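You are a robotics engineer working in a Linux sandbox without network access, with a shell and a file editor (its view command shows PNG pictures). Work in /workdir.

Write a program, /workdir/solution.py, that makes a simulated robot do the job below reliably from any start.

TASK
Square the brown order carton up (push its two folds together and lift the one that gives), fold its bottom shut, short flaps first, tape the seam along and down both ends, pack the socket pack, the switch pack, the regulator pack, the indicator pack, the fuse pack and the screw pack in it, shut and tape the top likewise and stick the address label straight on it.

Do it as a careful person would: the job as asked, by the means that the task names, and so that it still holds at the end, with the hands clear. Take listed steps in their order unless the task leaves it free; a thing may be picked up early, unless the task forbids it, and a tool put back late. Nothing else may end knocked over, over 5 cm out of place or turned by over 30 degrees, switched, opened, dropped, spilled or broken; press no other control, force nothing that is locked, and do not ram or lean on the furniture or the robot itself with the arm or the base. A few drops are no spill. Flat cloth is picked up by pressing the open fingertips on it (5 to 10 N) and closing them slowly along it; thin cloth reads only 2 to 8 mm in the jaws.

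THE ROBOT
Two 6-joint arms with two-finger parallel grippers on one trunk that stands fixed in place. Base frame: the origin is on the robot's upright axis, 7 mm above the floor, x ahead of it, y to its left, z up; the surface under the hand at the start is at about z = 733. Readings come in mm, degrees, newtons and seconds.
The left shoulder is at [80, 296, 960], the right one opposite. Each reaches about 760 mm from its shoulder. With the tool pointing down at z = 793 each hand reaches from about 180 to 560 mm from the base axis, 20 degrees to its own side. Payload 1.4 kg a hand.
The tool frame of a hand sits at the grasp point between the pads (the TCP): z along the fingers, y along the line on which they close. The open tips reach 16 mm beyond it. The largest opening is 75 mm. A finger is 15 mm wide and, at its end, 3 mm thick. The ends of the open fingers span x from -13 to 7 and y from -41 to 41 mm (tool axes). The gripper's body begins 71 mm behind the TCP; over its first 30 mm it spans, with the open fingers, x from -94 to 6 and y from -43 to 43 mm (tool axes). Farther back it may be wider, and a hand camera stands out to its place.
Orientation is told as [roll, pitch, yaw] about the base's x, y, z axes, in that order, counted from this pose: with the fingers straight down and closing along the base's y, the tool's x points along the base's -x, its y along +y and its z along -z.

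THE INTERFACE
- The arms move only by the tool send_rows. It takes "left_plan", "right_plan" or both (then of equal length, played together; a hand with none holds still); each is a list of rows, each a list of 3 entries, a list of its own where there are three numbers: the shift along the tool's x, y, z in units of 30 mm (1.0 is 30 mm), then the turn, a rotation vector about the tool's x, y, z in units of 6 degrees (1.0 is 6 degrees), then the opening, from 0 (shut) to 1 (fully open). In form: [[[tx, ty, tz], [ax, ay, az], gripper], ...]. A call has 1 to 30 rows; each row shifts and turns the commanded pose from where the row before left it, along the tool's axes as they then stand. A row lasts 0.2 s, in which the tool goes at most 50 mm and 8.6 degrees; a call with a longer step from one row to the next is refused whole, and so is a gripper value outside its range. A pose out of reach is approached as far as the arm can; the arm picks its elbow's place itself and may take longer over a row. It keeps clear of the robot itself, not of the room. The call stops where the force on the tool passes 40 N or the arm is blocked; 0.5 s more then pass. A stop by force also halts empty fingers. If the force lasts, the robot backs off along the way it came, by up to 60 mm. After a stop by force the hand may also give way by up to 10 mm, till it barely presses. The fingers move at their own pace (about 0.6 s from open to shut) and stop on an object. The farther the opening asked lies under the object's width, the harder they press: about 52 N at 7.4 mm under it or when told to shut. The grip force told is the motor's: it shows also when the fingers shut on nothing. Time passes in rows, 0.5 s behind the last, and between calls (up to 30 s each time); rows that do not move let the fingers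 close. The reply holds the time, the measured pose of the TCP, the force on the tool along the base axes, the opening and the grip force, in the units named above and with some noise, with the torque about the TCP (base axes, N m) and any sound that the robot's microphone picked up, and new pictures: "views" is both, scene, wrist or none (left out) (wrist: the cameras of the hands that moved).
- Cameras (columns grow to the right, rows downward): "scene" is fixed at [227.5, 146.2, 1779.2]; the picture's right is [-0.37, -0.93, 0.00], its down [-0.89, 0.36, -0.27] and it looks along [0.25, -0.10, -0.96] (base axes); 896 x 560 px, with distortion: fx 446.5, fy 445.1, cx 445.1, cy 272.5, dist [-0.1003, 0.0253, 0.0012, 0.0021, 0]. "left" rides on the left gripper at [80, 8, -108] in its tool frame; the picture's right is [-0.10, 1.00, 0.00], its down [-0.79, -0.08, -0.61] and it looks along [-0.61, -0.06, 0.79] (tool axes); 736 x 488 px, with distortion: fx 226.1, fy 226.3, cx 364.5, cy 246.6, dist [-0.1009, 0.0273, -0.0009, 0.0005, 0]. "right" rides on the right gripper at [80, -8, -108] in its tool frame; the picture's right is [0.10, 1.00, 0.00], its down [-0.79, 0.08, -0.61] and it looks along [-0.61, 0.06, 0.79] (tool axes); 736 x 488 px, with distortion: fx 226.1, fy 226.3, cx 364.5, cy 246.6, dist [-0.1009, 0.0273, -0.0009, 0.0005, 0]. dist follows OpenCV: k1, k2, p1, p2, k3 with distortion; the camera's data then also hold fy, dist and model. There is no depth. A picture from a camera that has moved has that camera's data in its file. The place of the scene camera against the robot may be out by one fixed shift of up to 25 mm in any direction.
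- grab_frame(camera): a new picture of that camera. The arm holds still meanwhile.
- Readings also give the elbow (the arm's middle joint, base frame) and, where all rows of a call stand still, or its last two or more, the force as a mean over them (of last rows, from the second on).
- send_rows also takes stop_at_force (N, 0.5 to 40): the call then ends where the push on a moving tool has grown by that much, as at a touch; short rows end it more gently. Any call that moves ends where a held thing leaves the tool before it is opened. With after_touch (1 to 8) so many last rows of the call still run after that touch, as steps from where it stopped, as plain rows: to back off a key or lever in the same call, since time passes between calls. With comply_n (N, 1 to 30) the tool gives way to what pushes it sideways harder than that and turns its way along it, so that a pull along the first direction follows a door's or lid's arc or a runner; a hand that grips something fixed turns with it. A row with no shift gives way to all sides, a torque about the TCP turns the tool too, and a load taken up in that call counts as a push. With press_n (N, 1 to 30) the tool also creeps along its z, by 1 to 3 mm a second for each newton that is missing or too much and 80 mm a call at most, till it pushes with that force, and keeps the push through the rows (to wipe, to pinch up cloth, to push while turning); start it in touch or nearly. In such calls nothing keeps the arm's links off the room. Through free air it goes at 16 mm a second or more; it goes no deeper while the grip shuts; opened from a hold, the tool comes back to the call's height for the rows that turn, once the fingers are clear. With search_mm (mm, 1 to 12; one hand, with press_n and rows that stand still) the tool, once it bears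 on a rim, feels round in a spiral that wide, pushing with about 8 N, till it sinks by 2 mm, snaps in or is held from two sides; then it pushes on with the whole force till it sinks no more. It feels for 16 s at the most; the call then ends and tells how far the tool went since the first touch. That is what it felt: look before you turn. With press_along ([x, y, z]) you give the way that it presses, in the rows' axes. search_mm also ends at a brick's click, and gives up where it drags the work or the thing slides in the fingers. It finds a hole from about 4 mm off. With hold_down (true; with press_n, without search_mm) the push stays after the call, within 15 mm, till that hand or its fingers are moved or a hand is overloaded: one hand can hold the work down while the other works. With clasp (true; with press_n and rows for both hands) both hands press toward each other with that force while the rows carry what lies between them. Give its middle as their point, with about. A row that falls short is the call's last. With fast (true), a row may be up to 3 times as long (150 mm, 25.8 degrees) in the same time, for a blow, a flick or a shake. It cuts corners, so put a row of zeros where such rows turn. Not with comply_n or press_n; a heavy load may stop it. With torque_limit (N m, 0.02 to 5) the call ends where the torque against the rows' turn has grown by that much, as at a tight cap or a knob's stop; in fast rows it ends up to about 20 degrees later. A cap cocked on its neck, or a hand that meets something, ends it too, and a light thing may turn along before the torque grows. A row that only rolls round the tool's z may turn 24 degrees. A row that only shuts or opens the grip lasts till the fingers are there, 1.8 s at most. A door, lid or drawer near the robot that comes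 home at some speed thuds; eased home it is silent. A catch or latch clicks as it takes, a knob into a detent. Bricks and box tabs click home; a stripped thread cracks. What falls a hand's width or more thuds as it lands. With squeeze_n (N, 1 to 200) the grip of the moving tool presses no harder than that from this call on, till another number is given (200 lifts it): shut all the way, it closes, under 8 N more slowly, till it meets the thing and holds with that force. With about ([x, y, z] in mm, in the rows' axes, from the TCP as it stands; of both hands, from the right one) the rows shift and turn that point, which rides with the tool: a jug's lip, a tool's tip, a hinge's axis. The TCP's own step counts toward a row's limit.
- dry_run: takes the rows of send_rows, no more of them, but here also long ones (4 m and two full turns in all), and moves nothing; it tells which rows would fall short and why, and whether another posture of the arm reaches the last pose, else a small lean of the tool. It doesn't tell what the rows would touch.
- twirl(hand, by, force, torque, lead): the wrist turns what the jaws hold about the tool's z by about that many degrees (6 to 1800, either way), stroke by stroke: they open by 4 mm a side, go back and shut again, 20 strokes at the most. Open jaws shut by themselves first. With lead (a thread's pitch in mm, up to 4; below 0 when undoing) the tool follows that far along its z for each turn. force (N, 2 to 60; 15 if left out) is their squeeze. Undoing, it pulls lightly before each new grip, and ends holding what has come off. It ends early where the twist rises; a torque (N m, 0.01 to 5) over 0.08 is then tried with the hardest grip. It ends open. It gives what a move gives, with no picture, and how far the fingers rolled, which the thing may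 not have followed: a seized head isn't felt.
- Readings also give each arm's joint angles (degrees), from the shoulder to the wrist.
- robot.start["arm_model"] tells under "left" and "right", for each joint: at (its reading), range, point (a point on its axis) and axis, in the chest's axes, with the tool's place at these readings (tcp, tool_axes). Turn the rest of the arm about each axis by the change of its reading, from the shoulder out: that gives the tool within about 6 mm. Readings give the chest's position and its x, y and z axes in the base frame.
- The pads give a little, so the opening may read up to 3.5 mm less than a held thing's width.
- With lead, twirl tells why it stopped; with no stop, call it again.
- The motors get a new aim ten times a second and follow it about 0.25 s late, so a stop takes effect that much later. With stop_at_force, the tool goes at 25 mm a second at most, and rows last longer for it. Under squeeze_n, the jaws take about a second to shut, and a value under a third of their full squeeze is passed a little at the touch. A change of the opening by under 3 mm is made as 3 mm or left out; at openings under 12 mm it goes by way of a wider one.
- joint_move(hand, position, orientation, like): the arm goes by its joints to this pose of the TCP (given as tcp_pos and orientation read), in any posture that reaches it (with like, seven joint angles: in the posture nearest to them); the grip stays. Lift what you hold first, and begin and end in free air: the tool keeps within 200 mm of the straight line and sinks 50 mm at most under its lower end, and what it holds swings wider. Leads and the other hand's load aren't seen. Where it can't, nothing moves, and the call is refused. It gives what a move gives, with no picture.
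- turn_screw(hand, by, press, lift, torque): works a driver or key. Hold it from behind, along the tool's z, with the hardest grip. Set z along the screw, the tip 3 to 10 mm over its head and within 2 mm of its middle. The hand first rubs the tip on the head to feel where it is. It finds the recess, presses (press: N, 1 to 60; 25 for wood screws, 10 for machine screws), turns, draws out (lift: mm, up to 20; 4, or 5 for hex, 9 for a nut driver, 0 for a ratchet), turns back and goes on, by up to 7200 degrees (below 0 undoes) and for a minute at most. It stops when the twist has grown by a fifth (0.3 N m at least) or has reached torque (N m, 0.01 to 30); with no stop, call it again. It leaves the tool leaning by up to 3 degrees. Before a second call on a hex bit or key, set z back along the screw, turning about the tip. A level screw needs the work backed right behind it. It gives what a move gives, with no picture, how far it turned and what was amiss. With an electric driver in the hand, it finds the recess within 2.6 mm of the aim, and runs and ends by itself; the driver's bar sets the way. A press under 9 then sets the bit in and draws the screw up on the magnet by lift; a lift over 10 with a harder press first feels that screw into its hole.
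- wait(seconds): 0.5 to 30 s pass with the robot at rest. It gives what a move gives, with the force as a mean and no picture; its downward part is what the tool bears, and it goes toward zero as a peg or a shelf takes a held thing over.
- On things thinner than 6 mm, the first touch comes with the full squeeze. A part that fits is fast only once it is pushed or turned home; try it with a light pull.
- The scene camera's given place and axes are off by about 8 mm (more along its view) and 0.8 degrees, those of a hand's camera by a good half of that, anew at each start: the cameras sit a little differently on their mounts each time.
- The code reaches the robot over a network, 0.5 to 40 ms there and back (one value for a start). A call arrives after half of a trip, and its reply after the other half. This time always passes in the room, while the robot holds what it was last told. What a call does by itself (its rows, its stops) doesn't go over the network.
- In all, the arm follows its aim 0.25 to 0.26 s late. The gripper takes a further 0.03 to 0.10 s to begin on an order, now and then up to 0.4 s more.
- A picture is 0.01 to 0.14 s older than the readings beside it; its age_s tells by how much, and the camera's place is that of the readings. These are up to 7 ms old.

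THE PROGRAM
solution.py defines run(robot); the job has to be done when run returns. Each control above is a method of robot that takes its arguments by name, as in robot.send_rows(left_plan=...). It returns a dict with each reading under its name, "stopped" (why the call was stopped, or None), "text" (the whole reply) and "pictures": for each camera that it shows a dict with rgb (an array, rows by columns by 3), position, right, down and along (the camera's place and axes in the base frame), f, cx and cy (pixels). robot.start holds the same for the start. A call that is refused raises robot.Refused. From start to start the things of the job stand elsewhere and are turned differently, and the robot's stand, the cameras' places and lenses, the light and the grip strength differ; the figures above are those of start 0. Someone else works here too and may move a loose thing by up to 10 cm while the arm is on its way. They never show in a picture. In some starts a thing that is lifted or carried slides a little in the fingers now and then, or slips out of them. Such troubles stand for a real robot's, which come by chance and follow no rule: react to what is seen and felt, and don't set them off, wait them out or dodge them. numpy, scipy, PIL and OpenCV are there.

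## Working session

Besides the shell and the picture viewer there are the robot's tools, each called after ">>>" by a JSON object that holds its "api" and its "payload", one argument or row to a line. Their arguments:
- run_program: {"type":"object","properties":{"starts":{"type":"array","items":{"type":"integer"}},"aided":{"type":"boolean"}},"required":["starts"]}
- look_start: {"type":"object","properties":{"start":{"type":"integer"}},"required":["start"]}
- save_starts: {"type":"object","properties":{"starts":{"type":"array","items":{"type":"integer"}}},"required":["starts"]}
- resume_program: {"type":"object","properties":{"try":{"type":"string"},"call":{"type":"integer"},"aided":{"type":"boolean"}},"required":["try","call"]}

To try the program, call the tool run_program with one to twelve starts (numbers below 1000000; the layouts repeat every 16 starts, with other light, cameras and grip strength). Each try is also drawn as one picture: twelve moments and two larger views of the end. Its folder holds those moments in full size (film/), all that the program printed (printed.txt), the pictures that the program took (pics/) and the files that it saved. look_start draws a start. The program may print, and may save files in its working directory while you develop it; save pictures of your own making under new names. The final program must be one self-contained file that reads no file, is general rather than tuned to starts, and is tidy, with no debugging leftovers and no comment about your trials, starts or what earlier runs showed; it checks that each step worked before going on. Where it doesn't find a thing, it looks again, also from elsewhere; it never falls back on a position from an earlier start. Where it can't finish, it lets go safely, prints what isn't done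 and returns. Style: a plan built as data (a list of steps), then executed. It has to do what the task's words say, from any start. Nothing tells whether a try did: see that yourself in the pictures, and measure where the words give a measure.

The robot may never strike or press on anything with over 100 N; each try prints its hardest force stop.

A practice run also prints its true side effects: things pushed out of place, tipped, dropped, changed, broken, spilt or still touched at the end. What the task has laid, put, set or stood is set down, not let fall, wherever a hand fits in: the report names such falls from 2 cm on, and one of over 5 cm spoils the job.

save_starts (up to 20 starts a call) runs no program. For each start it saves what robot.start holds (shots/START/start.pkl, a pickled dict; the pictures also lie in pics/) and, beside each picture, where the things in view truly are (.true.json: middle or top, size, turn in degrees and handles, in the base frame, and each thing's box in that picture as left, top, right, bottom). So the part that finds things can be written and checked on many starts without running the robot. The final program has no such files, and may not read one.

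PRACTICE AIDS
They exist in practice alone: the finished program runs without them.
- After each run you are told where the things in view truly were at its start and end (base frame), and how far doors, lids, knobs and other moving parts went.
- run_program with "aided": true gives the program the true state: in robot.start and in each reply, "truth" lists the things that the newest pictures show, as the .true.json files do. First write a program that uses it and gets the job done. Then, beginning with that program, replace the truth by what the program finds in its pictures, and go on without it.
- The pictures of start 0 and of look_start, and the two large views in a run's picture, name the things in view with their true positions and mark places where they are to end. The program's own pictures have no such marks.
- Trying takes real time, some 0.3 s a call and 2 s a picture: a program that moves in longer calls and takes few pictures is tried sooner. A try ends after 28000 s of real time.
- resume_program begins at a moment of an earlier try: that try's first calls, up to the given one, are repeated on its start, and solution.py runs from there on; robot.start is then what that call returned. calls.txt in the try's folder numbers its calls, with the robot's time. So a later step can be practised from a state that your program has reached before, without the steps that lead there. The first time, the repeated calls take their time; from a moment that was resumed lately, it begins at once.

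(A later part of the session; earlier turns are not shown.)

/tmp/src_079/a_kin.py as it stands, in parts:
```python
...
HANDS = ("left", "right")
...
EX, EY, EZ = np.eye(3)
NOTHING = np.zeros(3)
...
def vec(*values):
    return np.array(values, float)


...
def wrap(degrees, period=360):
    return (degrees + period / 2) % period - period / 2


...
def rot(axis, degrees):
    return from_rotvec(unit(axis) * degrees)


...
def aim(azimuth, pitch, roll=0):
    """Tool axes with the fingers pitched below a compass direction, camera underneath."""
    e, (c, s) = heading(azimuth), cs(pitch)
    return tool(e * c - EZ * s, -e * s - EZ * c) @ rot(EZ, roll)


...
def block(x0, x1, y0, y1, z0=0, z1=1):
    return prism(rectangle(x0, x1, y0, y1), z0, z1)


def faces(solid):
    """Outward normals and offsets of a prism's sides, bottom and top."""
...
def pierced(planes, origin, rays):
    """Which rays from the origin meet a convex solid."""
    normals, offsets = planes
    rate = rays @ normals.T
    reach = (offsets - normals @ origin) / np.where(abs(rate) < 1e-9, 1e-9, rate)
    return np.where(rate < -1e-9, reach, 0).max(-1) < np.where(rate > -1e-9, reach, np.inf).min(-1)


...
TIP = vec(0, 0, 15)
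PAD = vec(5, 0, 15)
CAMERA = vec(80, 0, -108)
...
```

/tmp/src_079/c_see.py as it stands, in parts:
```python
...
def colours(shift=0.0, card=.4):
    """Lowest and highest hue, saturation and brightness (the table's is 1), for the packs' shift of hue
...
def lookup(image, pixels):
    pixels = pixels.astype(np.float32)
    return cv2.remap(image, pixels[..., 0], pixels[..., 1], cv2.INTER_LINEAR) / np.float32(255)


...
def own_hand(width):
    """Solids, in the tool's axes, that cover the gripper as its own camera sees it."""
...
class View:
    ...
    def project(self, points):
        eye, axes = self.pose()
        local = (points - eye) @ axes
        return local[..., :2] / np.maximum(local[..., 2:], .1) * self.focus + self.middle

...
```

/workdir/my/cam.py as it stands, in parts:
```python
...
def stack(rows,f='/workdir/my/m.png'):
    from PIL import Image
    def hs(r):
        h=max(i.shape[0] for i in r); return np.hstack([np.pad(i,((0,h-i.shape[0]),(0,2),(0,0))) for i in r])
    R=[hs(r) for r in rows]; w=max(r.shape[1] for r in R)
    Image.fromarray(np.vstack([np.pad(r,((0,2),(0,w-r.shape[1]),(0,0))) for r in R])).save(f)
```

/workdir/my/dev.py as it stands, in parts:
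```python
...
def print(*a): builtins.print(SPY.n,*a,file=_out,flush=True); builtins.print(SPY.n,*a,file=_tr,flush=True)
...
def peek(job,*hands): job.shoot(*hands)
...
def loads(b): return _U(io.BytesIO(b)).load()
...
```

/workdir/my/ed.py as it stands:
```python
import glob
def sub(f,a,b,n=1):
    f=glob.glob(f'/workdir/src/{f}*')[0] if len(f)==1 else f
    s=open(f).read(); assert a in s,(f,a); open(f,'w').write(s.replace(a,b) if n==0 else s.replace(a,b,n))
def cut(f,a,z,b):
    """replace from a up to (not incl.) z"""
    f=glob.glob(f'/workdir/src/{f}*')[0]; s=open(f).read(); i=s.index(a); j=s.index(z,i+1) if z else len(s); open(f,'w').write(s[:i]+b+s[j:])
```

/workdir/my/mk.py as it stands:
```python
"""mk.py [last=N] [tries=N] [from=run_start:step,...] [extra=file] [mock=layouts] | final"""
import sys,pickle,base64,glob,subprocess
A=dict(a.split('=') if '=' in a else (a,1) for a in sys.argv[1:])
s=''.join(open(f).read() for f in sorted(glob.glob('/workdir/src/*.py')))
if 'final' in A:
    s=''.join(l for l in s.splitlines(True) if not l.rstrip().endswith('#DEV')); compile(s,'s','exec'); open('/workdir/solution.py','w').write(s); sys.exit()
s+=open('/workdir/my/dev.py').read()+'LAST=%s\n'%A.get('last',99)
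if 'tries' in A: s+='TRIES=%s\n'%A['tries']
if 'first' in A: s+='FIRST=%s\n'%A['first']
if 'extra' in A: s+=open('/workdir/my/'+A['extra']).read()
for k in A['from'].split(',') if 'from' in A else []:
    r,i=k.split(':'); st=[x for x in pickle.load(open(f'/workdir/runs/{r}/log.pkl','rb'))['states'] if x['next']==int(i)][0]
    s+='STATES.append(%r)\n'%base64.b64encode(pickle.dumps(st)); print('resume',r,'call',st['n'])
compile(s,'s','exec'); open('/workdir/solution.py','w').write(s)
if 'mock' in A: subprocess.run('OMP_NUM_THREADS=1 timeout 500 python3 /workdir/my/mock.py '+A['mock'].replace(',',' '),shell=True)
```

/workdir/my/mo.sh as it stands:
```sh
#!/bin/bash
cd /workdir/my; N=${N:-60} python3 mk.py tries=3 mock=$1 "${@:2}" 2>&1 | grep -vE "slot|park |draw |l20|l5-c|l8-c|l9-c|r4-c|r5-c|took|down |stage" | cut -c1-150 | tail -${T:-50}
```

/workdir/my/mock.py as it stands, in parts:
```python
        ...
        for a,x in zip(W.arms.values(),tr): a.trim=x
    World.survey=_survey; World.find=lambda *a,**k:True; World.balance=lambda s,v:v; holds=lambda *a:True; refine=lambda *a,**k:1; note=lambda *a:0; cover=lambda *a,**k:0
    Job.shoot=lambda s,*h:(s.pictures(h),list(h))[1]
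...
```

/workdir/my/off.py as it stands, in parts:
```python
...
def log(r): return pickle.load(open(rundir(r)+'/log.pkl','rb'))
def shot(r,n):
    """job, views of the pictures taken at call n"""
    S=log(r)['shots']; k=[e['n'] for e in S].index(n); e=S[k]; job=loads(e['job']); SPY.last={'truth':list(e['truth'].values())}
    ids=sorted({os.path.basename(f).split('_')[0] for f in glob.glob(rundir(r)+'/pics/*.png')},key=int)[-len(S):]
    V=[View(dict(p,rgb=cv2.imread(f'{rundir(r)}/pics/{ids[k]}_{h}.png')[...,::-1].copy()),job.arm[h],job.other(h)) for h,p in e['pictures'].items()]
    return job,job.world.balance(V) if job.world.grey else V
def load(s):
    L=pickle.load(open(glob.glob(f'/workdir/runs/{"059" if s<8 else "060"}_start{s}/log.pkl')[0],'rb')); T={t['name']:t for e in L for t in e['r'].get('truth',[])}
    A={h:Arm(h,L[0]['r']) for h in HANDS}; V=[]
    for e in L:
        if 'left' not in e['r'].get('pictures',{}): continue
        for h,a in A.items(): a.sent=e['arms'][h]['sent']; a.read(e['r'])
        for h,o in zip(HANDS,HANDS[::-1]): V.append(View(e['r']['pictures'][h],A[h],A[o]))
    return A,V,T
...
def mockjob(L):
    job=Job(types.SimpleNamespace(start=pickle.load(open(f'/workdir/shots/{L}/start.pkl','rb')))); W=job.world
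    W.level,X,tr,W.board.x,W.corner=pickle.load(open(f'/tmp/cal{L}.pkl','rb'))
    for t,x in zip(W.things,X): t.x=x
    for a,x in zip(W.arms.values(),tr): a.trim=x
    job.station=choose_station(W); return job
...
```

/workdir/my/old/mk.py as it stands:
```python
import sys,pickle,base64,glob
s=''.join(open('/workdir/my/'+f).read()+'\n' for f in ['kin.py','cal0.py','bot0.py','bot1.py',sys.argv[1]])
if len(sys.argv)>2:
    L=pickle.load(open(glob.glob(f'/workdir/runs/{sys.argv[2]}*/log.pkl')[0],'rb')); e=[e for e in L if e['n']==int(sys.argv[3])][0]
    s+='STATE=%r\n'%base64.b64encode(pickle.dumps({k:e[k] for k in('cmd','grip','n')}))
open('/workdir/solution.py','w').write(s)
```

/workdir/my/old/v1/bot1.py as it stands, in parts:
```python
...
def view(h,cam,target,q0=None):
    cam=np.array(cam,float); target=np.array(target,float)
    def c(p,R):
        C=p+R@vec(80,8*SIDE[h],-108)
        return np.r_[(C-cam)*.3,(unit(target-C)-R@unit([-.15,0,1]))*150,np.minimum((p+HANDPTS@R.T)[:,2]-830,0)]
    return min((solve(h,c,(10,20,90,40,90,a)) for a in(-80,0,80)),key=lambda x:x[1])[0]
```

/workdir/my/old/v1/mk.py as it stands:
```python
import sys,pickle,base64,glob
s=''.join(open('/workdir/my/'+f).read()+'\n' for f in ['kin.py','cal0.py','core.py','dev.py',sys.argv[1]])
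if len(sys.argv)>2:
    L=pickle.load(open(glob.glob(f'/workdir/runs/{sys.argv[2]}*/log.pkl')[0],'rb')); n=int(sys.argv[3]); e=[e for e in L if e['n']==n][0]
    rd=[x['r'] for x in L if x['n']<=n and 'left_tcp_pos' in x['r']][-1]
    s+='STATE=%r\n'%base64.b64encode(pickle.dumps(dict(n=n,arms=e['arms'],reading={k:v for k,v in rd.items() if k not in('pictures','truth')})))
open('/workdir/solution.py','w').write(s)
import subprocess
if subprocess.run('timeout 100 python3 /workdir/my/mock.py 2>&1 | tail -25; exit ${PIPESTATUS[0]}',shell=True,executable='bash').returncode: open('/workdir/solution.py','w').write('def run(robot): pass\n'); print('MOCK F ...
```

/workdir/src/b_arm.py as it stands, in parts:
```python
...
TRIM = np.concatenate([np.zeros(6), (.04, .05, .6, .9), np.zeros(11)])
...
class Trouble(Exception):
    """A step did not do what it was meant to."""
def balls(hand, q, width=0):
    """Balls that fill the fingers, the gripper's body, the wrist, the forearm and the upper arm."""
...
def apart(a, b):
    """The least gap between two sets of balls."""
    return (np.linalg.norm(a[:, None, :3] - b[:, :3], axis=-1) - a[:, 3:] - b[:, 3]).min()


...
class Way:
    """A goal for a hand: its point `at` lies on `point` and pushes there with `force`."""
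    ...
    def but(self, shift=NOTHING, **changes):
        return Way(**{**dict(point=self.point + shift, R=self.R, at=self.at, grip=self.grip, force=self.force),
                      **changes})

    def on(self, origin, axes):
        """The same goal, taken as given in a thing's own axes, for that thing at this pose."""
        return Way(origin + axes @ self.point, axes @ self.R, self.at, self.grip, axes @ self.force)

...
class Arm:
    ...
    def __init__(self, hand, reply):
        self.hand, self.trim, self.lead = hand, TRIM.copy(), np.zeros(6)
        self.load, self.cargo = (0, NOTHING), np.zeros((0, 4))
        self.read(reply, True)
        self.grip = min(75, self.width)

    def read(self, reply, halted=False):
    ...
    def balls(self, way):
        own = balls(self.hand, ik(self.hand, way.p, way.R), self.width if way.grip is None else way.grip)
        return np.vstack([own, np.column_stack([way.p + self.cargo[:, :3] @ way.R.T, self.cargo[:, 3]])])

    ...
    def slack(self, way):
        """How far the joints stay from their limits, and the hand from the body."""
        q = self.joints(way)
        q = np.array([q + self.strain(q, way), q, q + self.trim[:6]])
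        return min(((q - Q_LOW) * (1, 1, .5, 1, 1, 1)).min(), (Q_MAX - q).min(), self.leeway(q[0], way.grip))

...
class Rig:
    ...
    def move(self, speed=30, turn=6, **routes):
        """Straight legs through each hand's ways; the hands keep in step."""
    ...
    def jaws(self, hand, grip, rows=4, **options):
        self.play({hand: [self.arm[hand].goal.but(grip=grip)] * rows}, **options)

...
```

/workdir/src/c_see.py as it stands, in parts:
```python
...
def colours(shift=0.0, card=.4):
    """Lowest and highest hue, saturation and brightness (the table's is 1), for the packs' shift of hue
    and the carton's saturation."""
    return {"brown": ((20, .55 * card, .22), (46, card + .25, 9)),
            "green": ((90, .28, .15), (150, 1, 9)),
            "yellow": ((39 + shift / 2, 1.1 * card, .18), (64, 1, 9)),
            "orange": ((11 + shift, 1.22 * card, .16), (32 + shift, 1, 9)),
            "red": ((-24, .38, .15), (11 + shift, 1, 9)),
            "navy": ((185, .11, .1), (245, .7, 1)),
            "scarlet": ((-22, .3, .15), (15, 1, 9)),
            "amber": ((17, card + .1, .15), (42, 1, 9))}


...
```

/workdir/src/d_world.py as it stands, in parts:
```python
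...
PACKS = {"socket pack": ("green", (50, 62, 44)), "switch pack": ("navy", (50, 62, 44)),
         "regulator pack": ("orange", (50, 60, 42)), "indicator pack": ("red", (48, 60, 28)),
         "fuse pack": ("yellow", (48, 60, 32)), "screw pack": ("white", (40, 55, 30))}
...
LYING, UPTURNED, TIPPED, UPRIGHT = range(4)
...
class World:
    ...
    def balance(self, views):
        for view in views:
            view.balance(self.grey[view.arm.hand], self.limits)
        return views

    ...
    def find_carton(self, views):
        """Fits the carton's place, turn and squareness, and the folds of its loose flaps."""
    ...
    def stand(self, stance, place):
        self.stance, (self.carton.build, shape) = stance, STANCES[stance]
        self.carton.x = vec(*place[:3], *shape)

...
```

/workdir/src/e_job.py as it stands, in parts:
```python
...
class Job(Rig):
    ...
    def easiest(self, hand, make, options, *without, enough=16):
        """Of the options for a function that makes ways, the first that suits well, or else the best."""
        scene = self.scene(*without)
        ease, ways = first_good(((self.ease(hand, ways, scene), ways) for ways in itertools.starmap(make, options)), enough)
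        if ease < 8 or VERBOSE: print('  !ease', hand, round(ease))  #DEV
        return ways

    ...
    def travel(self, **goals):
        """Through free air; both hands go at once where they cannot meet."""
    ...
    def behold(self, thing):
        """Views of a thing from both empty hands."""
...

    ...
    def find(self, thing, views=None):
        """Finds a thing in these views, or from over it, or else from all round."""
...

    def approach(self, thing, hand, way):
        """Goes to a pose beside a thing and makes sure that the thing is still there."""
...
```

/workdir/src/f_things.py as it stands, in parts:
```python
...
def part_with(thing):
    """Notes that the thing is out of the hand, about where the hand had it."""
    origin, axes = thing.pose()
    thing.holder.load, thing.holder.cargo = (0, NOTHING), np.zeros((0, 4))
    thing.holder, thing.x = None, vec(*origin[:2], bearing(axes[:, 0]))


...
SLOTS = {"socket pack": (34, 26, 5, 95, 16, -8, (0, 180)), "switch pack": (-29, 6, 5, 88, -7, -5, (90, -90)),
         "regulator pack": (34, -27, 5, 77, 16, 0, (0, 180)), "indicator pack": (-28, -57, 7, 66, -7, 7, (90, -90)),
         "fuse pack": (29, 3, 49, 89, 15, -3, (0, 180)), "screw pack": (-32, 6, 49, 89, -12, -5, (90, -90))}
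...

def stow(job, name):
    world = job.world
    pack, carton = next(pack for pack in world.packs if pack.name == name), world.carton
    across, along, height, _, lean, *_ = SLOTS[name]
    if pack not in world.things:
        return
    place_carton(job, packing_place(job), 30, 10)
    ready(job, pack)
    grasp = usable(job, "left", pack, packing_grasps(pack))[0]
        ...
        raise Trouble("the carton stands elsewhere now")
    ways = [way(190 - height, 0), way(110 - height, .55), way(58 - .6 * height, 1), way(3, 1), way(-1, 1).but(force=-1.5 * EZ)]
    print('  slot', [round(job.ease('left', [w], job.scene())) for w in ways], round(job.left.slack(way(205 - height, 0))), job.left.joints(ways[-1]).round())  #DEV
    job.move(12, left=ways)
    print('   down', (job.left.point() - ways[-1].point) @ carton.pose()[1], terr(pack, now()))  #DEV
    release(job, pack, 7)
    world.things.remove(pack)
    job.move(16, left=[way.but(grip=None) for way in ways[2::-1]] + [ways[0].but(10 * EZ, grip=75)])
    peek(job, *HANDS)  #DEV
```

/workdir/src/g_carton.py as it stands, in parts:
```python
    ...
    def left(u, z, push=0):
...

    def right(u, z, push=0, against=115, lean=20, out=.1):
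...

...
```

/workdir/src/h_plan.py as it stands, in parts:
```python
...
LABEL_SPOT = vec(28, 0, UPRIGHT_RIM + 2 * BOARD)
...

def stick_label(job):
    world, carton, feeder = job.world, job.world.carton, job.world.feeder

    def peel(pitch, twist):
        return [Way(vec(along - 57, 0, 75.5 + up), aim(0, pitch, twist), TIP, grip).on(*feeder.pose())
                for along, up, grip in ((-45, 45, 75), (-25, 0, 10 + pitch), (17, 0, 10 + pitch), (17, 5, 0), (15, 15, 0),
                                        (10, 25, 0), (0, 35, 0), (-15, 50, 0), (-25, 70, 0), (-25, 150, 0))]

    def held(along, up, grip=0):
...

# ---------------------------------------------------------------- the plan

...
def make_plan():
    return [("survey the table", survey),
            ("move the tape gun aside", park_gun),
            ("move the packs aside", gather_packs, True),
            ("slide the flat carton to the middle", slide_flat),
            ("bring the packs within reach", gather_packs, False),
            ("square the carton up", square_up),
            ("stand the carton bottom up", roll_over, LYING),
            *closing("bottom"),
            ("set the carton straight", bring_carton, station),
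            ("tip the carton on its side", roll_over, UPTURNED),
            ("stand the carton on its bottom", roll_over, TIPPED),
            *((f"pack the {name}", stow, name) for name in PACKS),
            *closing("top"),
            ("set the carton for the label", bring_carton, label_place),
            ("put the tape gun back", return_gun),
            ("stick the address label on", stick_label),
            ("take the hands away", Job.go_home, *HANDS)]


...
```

View /workdir/my/m.png

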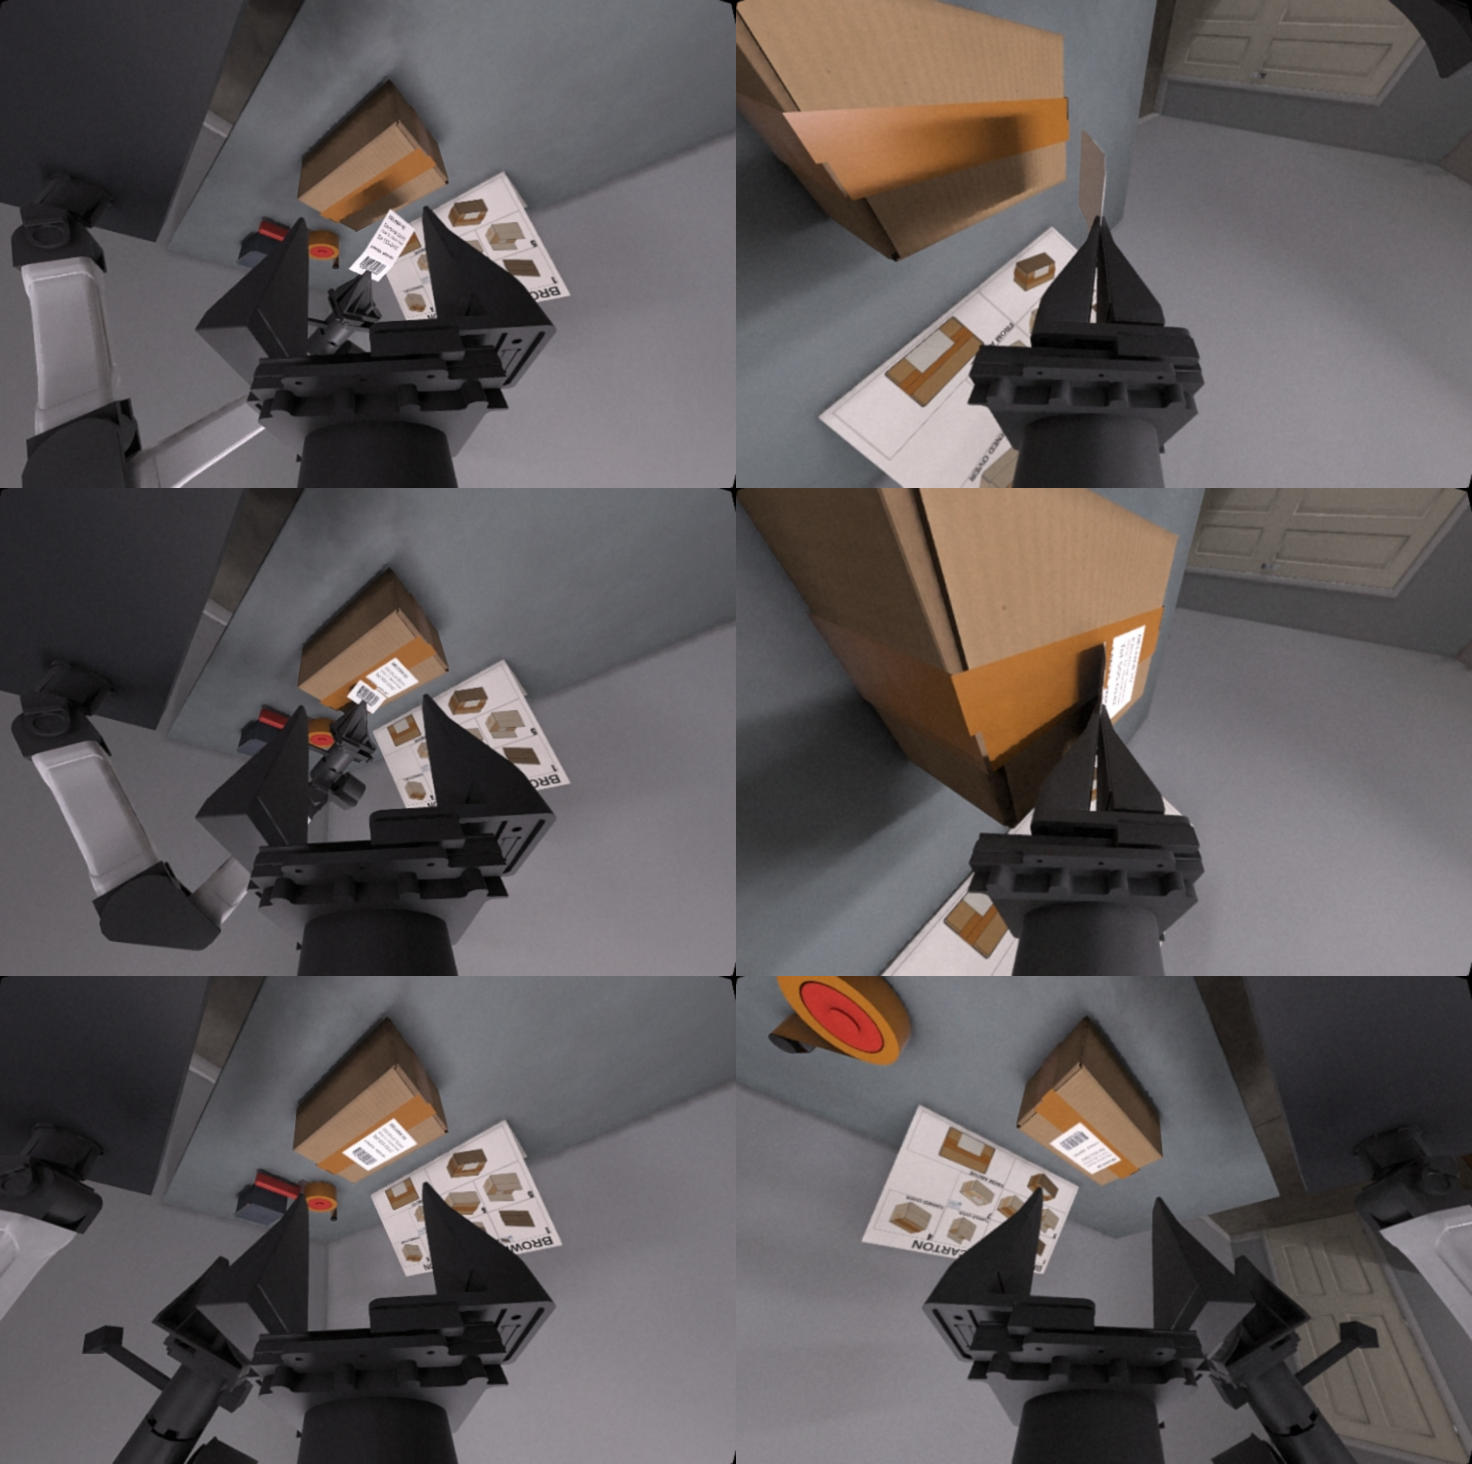

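```bash
cd /workdir/my; cat > e1.py <<'EOF'
from ed import *
cut('h','def stick_label(job):','# ---------------------------------------------------------------- the plan','''def label_pose(views, origin, axes):
    """Where the label's middle lies in a plane and how it is turned there, if it is there."""
    spots = np.stack(np.meshgrid(np.arange(-60, 61), np.arange(-85, 86), 0), -1)[:, :, 0]
    chart = np.mean([(lookup(view.rgb, view.project(origin + spots @ axes.T)) / view.grey).min(-1) for view in views], 0)
    dark, light = np.percentile(chart, (40, 92))
    white = cv2.morphologyEx(np.uint8(chart > .45 * dark + .55 * light), cv2.MORPH_CLOSE, np.ones((9, 9)))
    patches = cv2.findContours(white, cv2.RETR_EXTERNAL, cv2.CHAIN_APPROX_SIMPLE)[0]
    for middle, size, turn in map(cv2.minAreaRect, patches):
        if min(size) > 30: print('   label at', vec(*middle) + spots[0, 0, :2], '%.1f' % wrap(turn, 90), vec(*size), '%.1f %.1f' % (dark, light))  #DEV
        if light > 1.3 * dark and 60 < min(size) < 92 and 85 < max(size) < 140:
            return spots[0, 0] + vec(*middle, wrap(turn, 90))
    return None


def peel_label(job):
    feeder = job.world.feeder

    def peel(pitch):
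        return [Way(vec(along - 57, 0, 75.5 + up), aim(0, pitch, 90), TIP, grip).on(*feeder.pose())
                for along, up, grip in ((-45, 45, 75), (-25, 0, 10 + pitch), (17, 0, 10 + pitch), (17, 5, 0), (15, 15, 0),
                                        (10, 25, 0), (0, 35, 0), (-15, 50, 0), (-25, 70, 0), (-25, 150, 0))]

    options = [(20,), (28,), (36,), (44,)]
    job.approach(feeder, "right", job.easiest("right", peel, options)[0])
    ways = job.easiest("right", peel, options)
    job.move(8, right=ways[:3])
    job.jaws("right", 0)
    job.move(5, right=ways[3:])
    job.right.load, job.right.cargo = (.02, TIP), vec((0, 0, 45, 45), (0, 0, 90, 45))


def dab(job, along, push):
    """Ways that bring a left fingertip down on the label, so far from its middle."""
    way = Way(LABEL_SPOT + (0, along, 1), aim(-50, 50), PAD, 0).on(*job.world.carton.pose())
    return [way.but(15 * EZ), way, way.but(force=-push * EZ), way, way.but(15 * EZ)]


def lay_label(job):
    """Peels the label off, sees how it hangs in the jaws, lays it straight on the carton and pins it there."""
    carton, seat = job.world.carton, NOTHING

    def held(back, up, grip=0):
        axes = rot(EZ, -seat[2])
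        point = LABEL_SPOT - axes @ vec(seat[0], 38 + back, -up)
        return Way(point, axes @ aim(90, 30, 90), TIP, grip).on(*carton.pose())

    if not job.right.load[0]:
        peel_label(job)
    job.travel(left=Way(LABEL_SPOT + (-15, 120, 230), aim(-75, 72), CAMERA, 75).on(*carton.pose()), right=held(0, 130))
    job.move(8, right=held(0, 85))
    views = job.views("left")
    job.find(carton, views)
    slope = carton.pose()[1] @ rot(EX, -33)
    seat = label_pose(views, job.right.point(TIP) + 40 * slope[:, 1], slope)
    if seat is None:
        job.right.unload()
        raise Trouble("the label is not in the jaws")
    job.move(8, right=[held(0, 85), held(0, 8)])
    job.travel(left=dab(job, 32, 0)[0].but(25 * EZ))
    job.move(6, left=dab(job, 32, 5) + dab(job, 7, 8)[:3])
    job.jaws("right", 11)
    job.right.unload()
    job.move(4, right=held(60, 8, 11))
    job.move(right=held(90, 50, 11))
    job.move(8, left=dab(job, 7, 0)[3:])


def rub_label(job):
    carton = job.world.carton
    ways = [way for along in (-12, -30, -47, 12, 30, 47) for way in dab(job, along, 5)]
    job.travel(left=ways[0])
    job.move(8, left=ways + [ways[-1].but(35 * EZ)])
    views = job.behold(carton)
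    job.find(carton, views)
    origin, axes = carton.pose()
    pose = label_pose(views, origin + axes @ LABEL_SPOT, axes)
    if pose is None or abs(pose[2]) > 6:
        raise Trouble("the label does not lie straight on the carton")


''')
sub('h','''("stick the address label on", stick_label),''','''("lay the address label on", lay_label),
            ("press the label down", rub_label),''')
sub('b','''        self.load, self.cargo = (0, NOTHING), np.zeros((0, 4))
        self.read(reply, True)
        self.grip = min(75, self.width)
''','''        self.unload()
        self.read(reply, True)
        self.grip = min(75, self.width)

    def unload(self):
        """The load is a weight and its place in the tool's axes; the cargo is the balls that fill what is held."""
        self.load, self.cargo = (0, NOTHING), np.zeros((0, 4))
''')
sub('f','    thing.holder.load, thing.holder.cargo = (0, NOTHING), np.zeros((0, 4))\n','    thing.holder.unload()\n')
sub('c','''            "scarlet":''','''            "pale": ((-40, 0, .15), (320, .55 * card, 9)),
            "scarlet":''')
sub('f','''    peek(job, *HANDS)  #DEV
''','''    if not lies_inside(pack, carton, *job.views("left")):
        world.things.append(pack)
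        raise Trouble(f"the {name} is not in the carton")
''')
sub('f','def stow(job, name):','''def lies_inside(pack, carton, view):
    """Whether the pack's colour shows at its place in the carton."""
    (colour, size), (across, along, height, *_), (origin, axes) = PACKS[pack.name], SLOTS[pack.name], carton.pose()
    spots = np.stack(np.meshgrid(np.arange(-24, 25, 3), np.arange(-24, 25, 3), size[2]), -1)[:, :, 0]
    pixels = view.project(origin + (spots + (across, along, height)) @ axes.T)
    print('   inside %.2f' % lookup(view.mask["pale" if colour == "white" else colour], pixels).mean())  #DEV
    return lookup(view.mask["pale" if colour == "white" else colour], pixels).mean() > .08


def stow(job, name):''')
sub('/workdir/my/mock.py','cover=lambda *a,**k:0','cover=lambda *a,**k:0; lies_inside=lambda *a:True; label_pose=lambda *a:NOTHING')
EOF
python3 e1.py; ./mo.sh 7,11,0 | grep -vE "route.*18. -[12]"; python3 - <<'EOF'
from off import *
job,V=shot('078_start19',574); W=job.world; W.loose=(); W.find_carton(V); o,A=W.carton.pose(); label_pose(V,o+A@LABEL_SPOT,A)
job,V=shot('078_start19',560); S=A@rot(EX,-33); label_pose([v for v in V if v.arm.hand=='left'],job.right.point(TIP)+40*S[:,1],S)
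for r in ('078_start19','078_start20','077_start9'):
    done=set()
    for e in log(r)['shots']:
        if 'job' not in e: continue
        W=loads(e['job']).world; new=[p for p in W.packs if p not in W.things and p.name not in done]
        if not new: continue
        done|={new[0].name}; job,V=shot(r,e['n']); v=[v for v in V if v.arm.hand=='left'][0]; v.balance(v.grey,{**colours(),**W.limits})
        if new[0].name[:2] in('sw','sc','in'): lies_inside(new[0],W.carton,v)
EOF
```

```text
--- layout 7
15   !near r6-carton -14
16   !near l7-carton 1
28   !route right 4 (0, 1) [68, -27] [453 82 979]
28   !near hands -22
28   !route left 4 (0, 1) [57, 5] [453 152 890]
28   !near hands -36
end == end t1184 real 23
--- layout 11
9   !route right -1 (0, 2, 9, 1) [32, 67] [207 -193 1139]
13   !route right -1 (0, 2, 5, 1) [16, 57] [208 -183 1139]
14   !route right -2 (0, 2, 5, 1) [15, 55] [213 -180 1139]
16   !near l7-carton 1
23   !route right -2 (0, 2, 9, 1) [32, 67] [207 -193 1139]
28   !limit left [25 57 -3 97 77 -51] [471 200 1092]
28 lay the address label on: the left hand is held up
28   !limit left [25 45 -6 91 77 -51] [508 90 1109]
28   !limit left [27 30 21 85 82 -36] [457 106 1190]
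28 FAILED
end == end t1195 real 25
--- layout 0
1   !route right 4 (0, 1) [55, 4] [587 -322 822]
16   !near l7-carton 1
28   !limit left [35 59 -4 94 79 -37] [438 120 1076]
28 lay the address label on: the left hand is held up
28   !limit left [35 47 -5 88 79 -37] [475 8 1097]
28   !limit left [36 35 18 82 82 -28] [441 23 1173]
28 FAILED
end == end t1181 real 22
   label at [-7 5] 0.0 [112 74] 1.0 2.1
   label at [11 7] 5.3 [107 123] 1.0 2.2
   inside 0.56
   inside 0.92
   inside 0.84
   inside 0.63
   inside 0.82
   inside 0.88
   inside 0.62
   inside 0.84
   inside 0.84
```

```bash
cd /workdir/my; cat > s9.py <<'EOF'
from off import *
job=mockjob(9); W=job.world; job.left.trim=TRIM.copy(); job.right.trim=TRIM.copy(); job.right.cargo=vec((0,0,45,40),(0,0,85,40)); res=[]
C=np.array([(-.1,1,0),(-.79,-.08,-.61),(-.61,-.06,.79)]).T; hand=[faces(s) for s in own_hand(0)]
for dx,dy,dz,az,p,r in itertools.product((0,-20),(170,230),(200,260),(-90,-70,-50,-30),(30,45,60),(0,45,-45,90,-90)):
    e=99
    for x,y in ((425,0),(470,0),(425,160),(470,160)):
        W.stand(UPRIGHT,vec(x,y,0)); W.carton.x[4:]=90; P=W.carton.pose()
        w=Way(LABEL_SPOT+(dx,dy,dz),aim(az,p,r),CAMERA,0).on(*P); h=Way(LABEL_SPOT+(0,-38,85),aim(90,30,90),TIP,0).on(*P)
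        pts=h.point+block(-45,45,-20,105)[0]@rot(EX,-33).T; L=(pts-w.point)@w.R; c=L@C; u=c[:,:2]/c[:,2:]
        if (c[:,2]<0).any() or abs(u[:,0]).max()>1.3 or abs(u[:,1]).max()>.9 or any(pierced(f,vec(80,8,-108),L).any() for f in hand): e=-99; break
        e=min(e,2*job.left.slack(w),apart(job.left.balls(w),job.right.balls(h.but(45*EZ)))-20)
    res.append((round(min(e,20)-dy/50-dz/100+dx/10,1),dx,dy,dz,az,p,r,round(e)))
for r in sorted(res)[::-1][:6]: print(r)
EOF
python3 s9.py
```

```text
(14.6, 0, 170, 200, -30, 45, 45, 38)
(14.0, 0, 170, 260, -50, 45, 45, 37)
(13.4, 0, 230, 200, -30, 45, 45, 53)
(13.4, 0, 230, 200, -50, 30, 45, 60)
(12.8, 0, 230, 260, -30, 45, 45, 36)
(12.8, 0, 230, 260, -50, 45, 45, 46)
```

```bash
cd /workdir/my; python3 - <<'EOF'
from ed import *
sub('h','Way(LABEL_SPOT + (-15, 120, 230), aim(-75, 72), CAMERA, 75)','Way(LABEL_SPOT + (0, 170, 210), aim(-33, 45, 45), CAMERA, 0)')
sub('h','vec((0, 0, 45, 45), (0, 0, 90, 45))','vec((0, 0, 45, 40), (0, 0, 85, 40))')
sub('h','''    job.travel(left=dab(job, 32, 0)[0].but(25 * EZ))
''','''    job.right.cargo = job.right.cargo[:0]
    job.travel(left=dab(job, 32, 0)[0].but(25 * EZ))
''')
EOF
./mo.sh 7,11,0 | grep -vE "route.*(18|2..)\.? -[12]"
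```

```text
--- layout 7
15   !near r6-carton -14
16   !near l7-carton 1
23   !route right -4 (0, 2, 3, 1) [19, 67] [185 -198 1126]
end == end t1182 real 23
--- layout 11
16   !near l7-carton 1
end == end t1218 real 26
--- layout 0
1   !route right 4 (0, 1) [55, 4] [587 -322 822]
9   !route right -6 (0, 2, 6, 1) [22, 66] [182 -203 1123]
16   !near l7-carton 1
23   !route right -6 (0, 2, 8, 1) [32, 66] [182 -203 1123]
end == end t1202 real 23
```

>>> {"api": "run_program", "payload": {
  "starts": [21,22,24,26,27,28,29,30,31,32,33,39],
  "aided": true
}}

```text
start 21: the program ran to its end; ended at 1399 s after 598 calls; force stops 0; side effects: regulator pack was let fall 2 cm into its place; picture: runs/080_start21/film.png
truly, at the start (base frame, mm): brown order carton middle [426.0, 162.0, 750.0], turned -88.0 degrees; socket pack middle [473.0, 557.0, 770.0], turned 34.0 degrees; brown order carton inside top [379.0, 161.0, 826.0], turned -88.0 degrees; switch pack middle [337.0, 404.0, 770.0], turned -160.0 degrees; regulator pack middle [625.0, 460.0, 769.0], turned 81.0 degrees; indicator pack middle [448.0, 366.0, 762.0], turned -151.0 degrees; fuse pack middle [607.0, 355.0, 764.0], turned 84.0 degrees; screw pack middle [641.0, 280.0, 763.0], turned 57.0 degrees; address label middle [515.0, -336.0, 823.0], turned -105.0 degrees; brown order carton back bottom flap middle [339.0, 10.0, 759.0], turned to 0.0 degrees (shut 90.0, open 0.0); brown order carton right bottom flap middle [344.0, -25.0, 752.0], turned to -0.0 degrees (shut 90.0, open 0.0); brown order carton front bottom flap middle [335.0, 160.0, 750.0], turned to 0.0 degrees (shut 90.0, open 0.0); brown order carton left bottom flap middle [338.0, 195.0, 756.0], turned to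 0.0 degrees (shut 90.0, open 0.0); brown order carton left wall middle [425.0, 198.0, 756.0], turned to 2.0 degrees (shut 90.0, open 0.0); brown order carton back wall middle [430.0, 13.0, 759.0], turned to 178.0 degrees (shut 90.0, open 0.0); brown order carton left top flap middle [513.0, 200.0, 756.0], turned to 0.0 degrees (shut 90.0, open 0.0)
truly, at the end (base frame, mm): brown order carton middle [484.0, 41.0, 803.0], turned -94.0 degrees; address label middle [436.0, 41.0, 858.0], turned -3.0 degrees; brown order carton left top flap middle [413.0, 116.0, 851.0], turned to 91.0 degrees (shut 90.0, open 0.0); label feeder middle [540.0, -343.0, 785.0], turned -105.0 degrees; brown order carton left wall middle [414.0, 154.0, 803.0], turned to 87.4 degrees (shut 90.0, open 0.0); brown order carton back top flap middle [369.0, 41.0, 856.0], turned to 90.2 degrees (shut 90.0, open 0.0); brown order carton front top flap middle [446.0, 43.0, 856.0], turned to 90.3 degrees (shut 90.0, open 0.0); brown order carton right wall middle [400.0, -69.0, 803.0], turned to 87.4 degrees (shut 90.0, open 0.0); brown order carton right top flap middle [401.0, -31.0, 851.0], turned to 91.2 degrees (shut 90.0, open 0.0); brown order carton back wall middle [331.0, 44.0, 803.0], turned to 92.6 degrees (shut 90.0, open 0.0); red tape gun middle [593.0, -127.0, 777.0], turned 15.0 degrees
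truly, parts that move: brown order carton back bottom flap turns from 90 (shut) to 0 (open) degrees: 0 at the start, 0 to 90.4 on the way, 90 at the end; brown order carton right bottom flap turns from 90 (shut) to 0 (open) degrees: -0 at the start, -0 to 151.7 on the way, 89.7 at the end; brown order carton front bottom flap turns from 90 (shut) to 0 (open) degrees: 0 at the start, 0 to 90.4 on the way, 90 at the end; brown order carton left bottom flap turns from 90 (shut) to 0 (open) degrees: 0 at the start, 0 to 153.9 on the way, 89.7 at the end; brown order carton left wall turns from 90 (shut) to 0 (open) degrees: 2 at the start, 2 to 135 on the way, 87.4 at the end; brown order carton back wall turns from 90 (shut) to 0 (open) degrees: 178 at the start, 45 to 178 on the way, 92.6 at the end; brown order carton left top flap turns from 90 (shut) to 0 (open) degrees: 0 at the start, 0 to 150.3 on the way, 91 at the end; brown order carton front top flap turns from 90 (shut) to 0 (open) degrees: 0 at the start, 0 to 90.3 on the way, 90.3 at the end

start 22: the program ran to its end; ended at 1390 s after 611 calls; force stops 0; side effects: none; picture: runs/080_start22/film.png
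truly, at the start (base frame, mm): brown order carton middle [427.0, 55.0, 744.0], turned -86.0 degrees; socket pack middle [499.0, 358.0, 765.0], turned -110.0 degrees; brown order carton inside top [380.0, 51.0, 821.0], turned -86.0 degrees; switch pack middle [389.0, 435.0, 765.0], turned -139.0 degrees; regulator pack middle [399.0, 272.0, 764.0], turned 33.0 degrees; indicator pack middle [494.0, 244.0, 757.0], turned -35.0 degrees; fuse pack middle [601.0, 265.0, 759.0], turned 12.0 degrees; screw pack middle [277.0, 410.0, 758.0], turned -1.0 degrees; address label middle [443.0, -443.0, 818.0], turned -88.0 degrees; brown order carton back bottom flap middle [346.0, -101.0, 753.0], turned to 0.0 degrees (shut 90.0, open 0.0); brown order carton front bottom flap middle [336.0, 48.0, 744.0], turned to 0.0 degrees (shut 90.0, open 0.0); brown order carton left bottom flap middle [338.0, 84.0, 751.0], turned to 0.0 degrees (shut 90.0, open 0.0); brown order carton back wall middle [437.0, -95.0, 753.0], turned to 178.0 degrees (shut 90.0, open 0.0); brown order carton left wall middle [425.0, 90.0, 751.0], turned to 2.0 degrees (shut 90.0, open 0.0); brown order carton left top flap middle [512.0, 96.0, 751.0], turned to 0.0 degrees (shut 90.0, open 0.0); brown order carton back top flap middle [529.0, -89.0, 753.0], turned to 0.0 degrees (shut 90.0, open 0.0)
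truly, at the end (base frame, mm): brown order carton middle [511.0, 1.0, 798.0], turned -90.0 degrees; address label middle [463.0, 0.0, 853.0], turned 1.0 degrees; label feeder middle [469.0, -442.0, 780.0], turned -88.0 degrees; red tape gun middle [413.0, -271.0, 772.0], turned 2.0 degrees; brown order carton left top flap middle [435.0, 73.0, 847.0], turned to 89.9 degrees (shut 90.0, open 0.0); brown order carton left wall middle [434.0, 112.0, 798.0], turned to 89.1 degrees (shut 90.0, open 0.0); brown order carton right top flap middle [434.0, -74.0, 846.0], turned to 91.8 degrees (shut 90.0, open 0.0); brown order carton right wall middle [435.0, -112.0, 798.0], turned to 89.1 degrees (shut 90.0, open 0.0); brown order carton back top flap middle [396.0, -1.0, 851.0], turned to 90.2 degrees (shut 90.0, open 0.0); brown order carton front top flap middle [473.0, 1.0, 851.0], turned to 90.2 degrees (shut 90.0, open 0.0); brown order carton back wall middle [358.0, -1.0, 797.0], turned to 90.9 degrees (shut 90.0, open 0.0)
truly, parts that move: brown order carton back bottom flap turns from 90 (shut) to 0 (open) degrees: 0 at the start, 0 to 90.4 on the way, 90 at the end; brown order carton front bottom flap turns from 90 (shut) to 0 (open) degrees: 0 at the start, 0 to 90.4 on the way, 90 at the end; brown order carton left bottom flap turns from 90 (shut) to 0 (open) degrees: 0 at the start, 0 to 151.8 on the way, 89.7 at the end; brown order carton back wall turns from 90 (shut) to 0 (open) degrees: 178 at the start, 45 to 178 on the way, 90.9 at the end; brown order carton left wall turns from 90 (shut) to 0 (open) degrees: 2 at the start, 2 to 135 on the way, 89.1 at the end; brown order carton left top flap turns from 90 (shut) to 0 (open) degrees: 0 at the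 start, 0 to 133.6 on the way, 89.9 at the end; brown order carton back top flap turns from 90 (shut) to 0 (open) degrees: 0 at the start, 0 to 90.4 on the way, 90.2 at the end; brown order carton front top flap turns from 90 (shut) to 0 (open) degrees: 0 at the start, 0 to 90.4 on the way, 90.2 at the end

start 24: the program ran to its end; ended at 1479 s after 658 calls; force stops 0; side effects: none; picture: runs/080_start24/film.png
truly, at the start (base frame, mm): brown order carton middle [393.0, 168.0, 751.0], turned -67.0 degrees; socket pack middle [450.0, 486.0, 771.0], turned -56.0 degrees; brown order carton inside top [349.0, 149.0, 827.0], turned -67.0 degrees; switch pack middle [317.0, 369.0, 771.0], turned -98.0 degrees; regulator pack middle [627.0, 375.0, 770.0], turned -23.0 degrees; indicator pack middle [718.0, 209.0, 763.0], turned 36.0 degrees; fuse pack middle [604.0, 243.0, 765.0], turned -67.0 degrees; screw pack middle [532.0, 324.0, 764.0], turned 2.0 degrees; address label middle [369.0, -438.0, 824.0], turned -90.0 degrees; brown order carton back bottom flap middle [368.0, -6.0, 760.0], turned to 0.0 degrees (shut 90.0, open 0.0); brown order carton front bottom flap middle [309.0, 132.0, 751.0], turned to 0.0 degrees (shut 90.0, open 0.0); brown order carton left wall middle [379.0, 200.0, 757.0], turned to 2.0 degrees (shut 90.0, open 0.0); brown order carton left bottom flap middle [298.0, 165.0, 757.0], turned to 0.0 degrees (shut 90.0, open 0.0); brown order carton left top flap middle [459.0, 235.0, 757.0], turned to 0.0 degrees (shut 90.0, open 0.0); brown order carton back wall middle [452.0, 30.0, 760.0], turned to 178.0 degrees (shut 90.0, open 0.0); brown order carton front top flap middle [476.0, 204.0, 751.0], turned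 to 0.0 degrees (shut 90.0, open 0.0)
truly, at the end (base frame, mm): brown order carton middle [486.0, 1.0, 804.0], turned -94.0 degrees; address label middle [438.0, 2.0, 859.0], turned -2.0 degrees; label feeder middle [396.0, -439.0, 786.0], turned -90.0 degrees; red tape gun middle [416.0, -260.0, 778.0], turned -12.0 degrees; brown order carton left top flap middle [416.0, 76.0, 852.0], turned to 91.7 degrees (shut 90.0, open 0.0); brown order carton left wall middle [417.0, 115.0, 804.0], turned to 87.4 degrees (shut 90.0, open 0.0); brown order carton right top flap middle [402.0, -70.0, 853.0], turned to 90.7 degrees (shut 90.0, open 0.0); brown order carton right wall middle [401.0, -109.0, 804.0], turned to 87.4 degrees (shut 90.0, open 0.0); brown order carton back top flap middle [370.0, 3.0, 857.0], turned to 90.2 degrees (shut 90.0, open 0.0); brown order carton front top flap middle [448.0, 3.0, 857.0], turned to 90.3 degrees (shut 90.0, open 0.0); brown order carton back wall middle [332.0, 5.0, 804.0], turned to 92.6 degrees (shut 90.0, open 0.0)
truly, parts that move: brown order carton back bottom flap turns from 90 (shut) to 0 (open) degrees: 0 at the start, 0 to 90.3 on the way, 90 at the end; brown order carton front bottom flap turns from 90 (shut) to 0 (open) degrees: 0 at the start, 0 to 90.4 on the way, 90 at the end; brown order carton left wall turns from 90 (shut) to 0 (open) degrees: 2 at the start, 2 to 135 on the way, 87.4 at the end; brown order carton left bottom flap turns from 90 (shut) to 0 (open) degrees: 0 at the start, 0 to 151.9 on the way, 89.7 at the end; brown order carton left top flap turns from 90 (shut) to 0 (open) degrees: 0 at the start, 0 to 151.4 on the way, 91.7 at the end; brown order carton back wall turns from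 90 (shut) to 0 (open) degrees: 178 at the start, 45 to 178 on the way, 92.6 at the end; brown order carton front top flap turns from 90 (shut) to 0 (open) degrees: 0 at the start, 0 to 90.4 on the way, 90.3 at the end; brown order carton right bottom flap turns from 90 (shut) to 0 (open) degrees: -0 at the start, -0 to 148.8 on the way, 89.7 at the end

start 26: the program ran to its end; ended at 1617 s after 781 calls; force stops 0; side effects: none; picture: runs/080_start26/film.png
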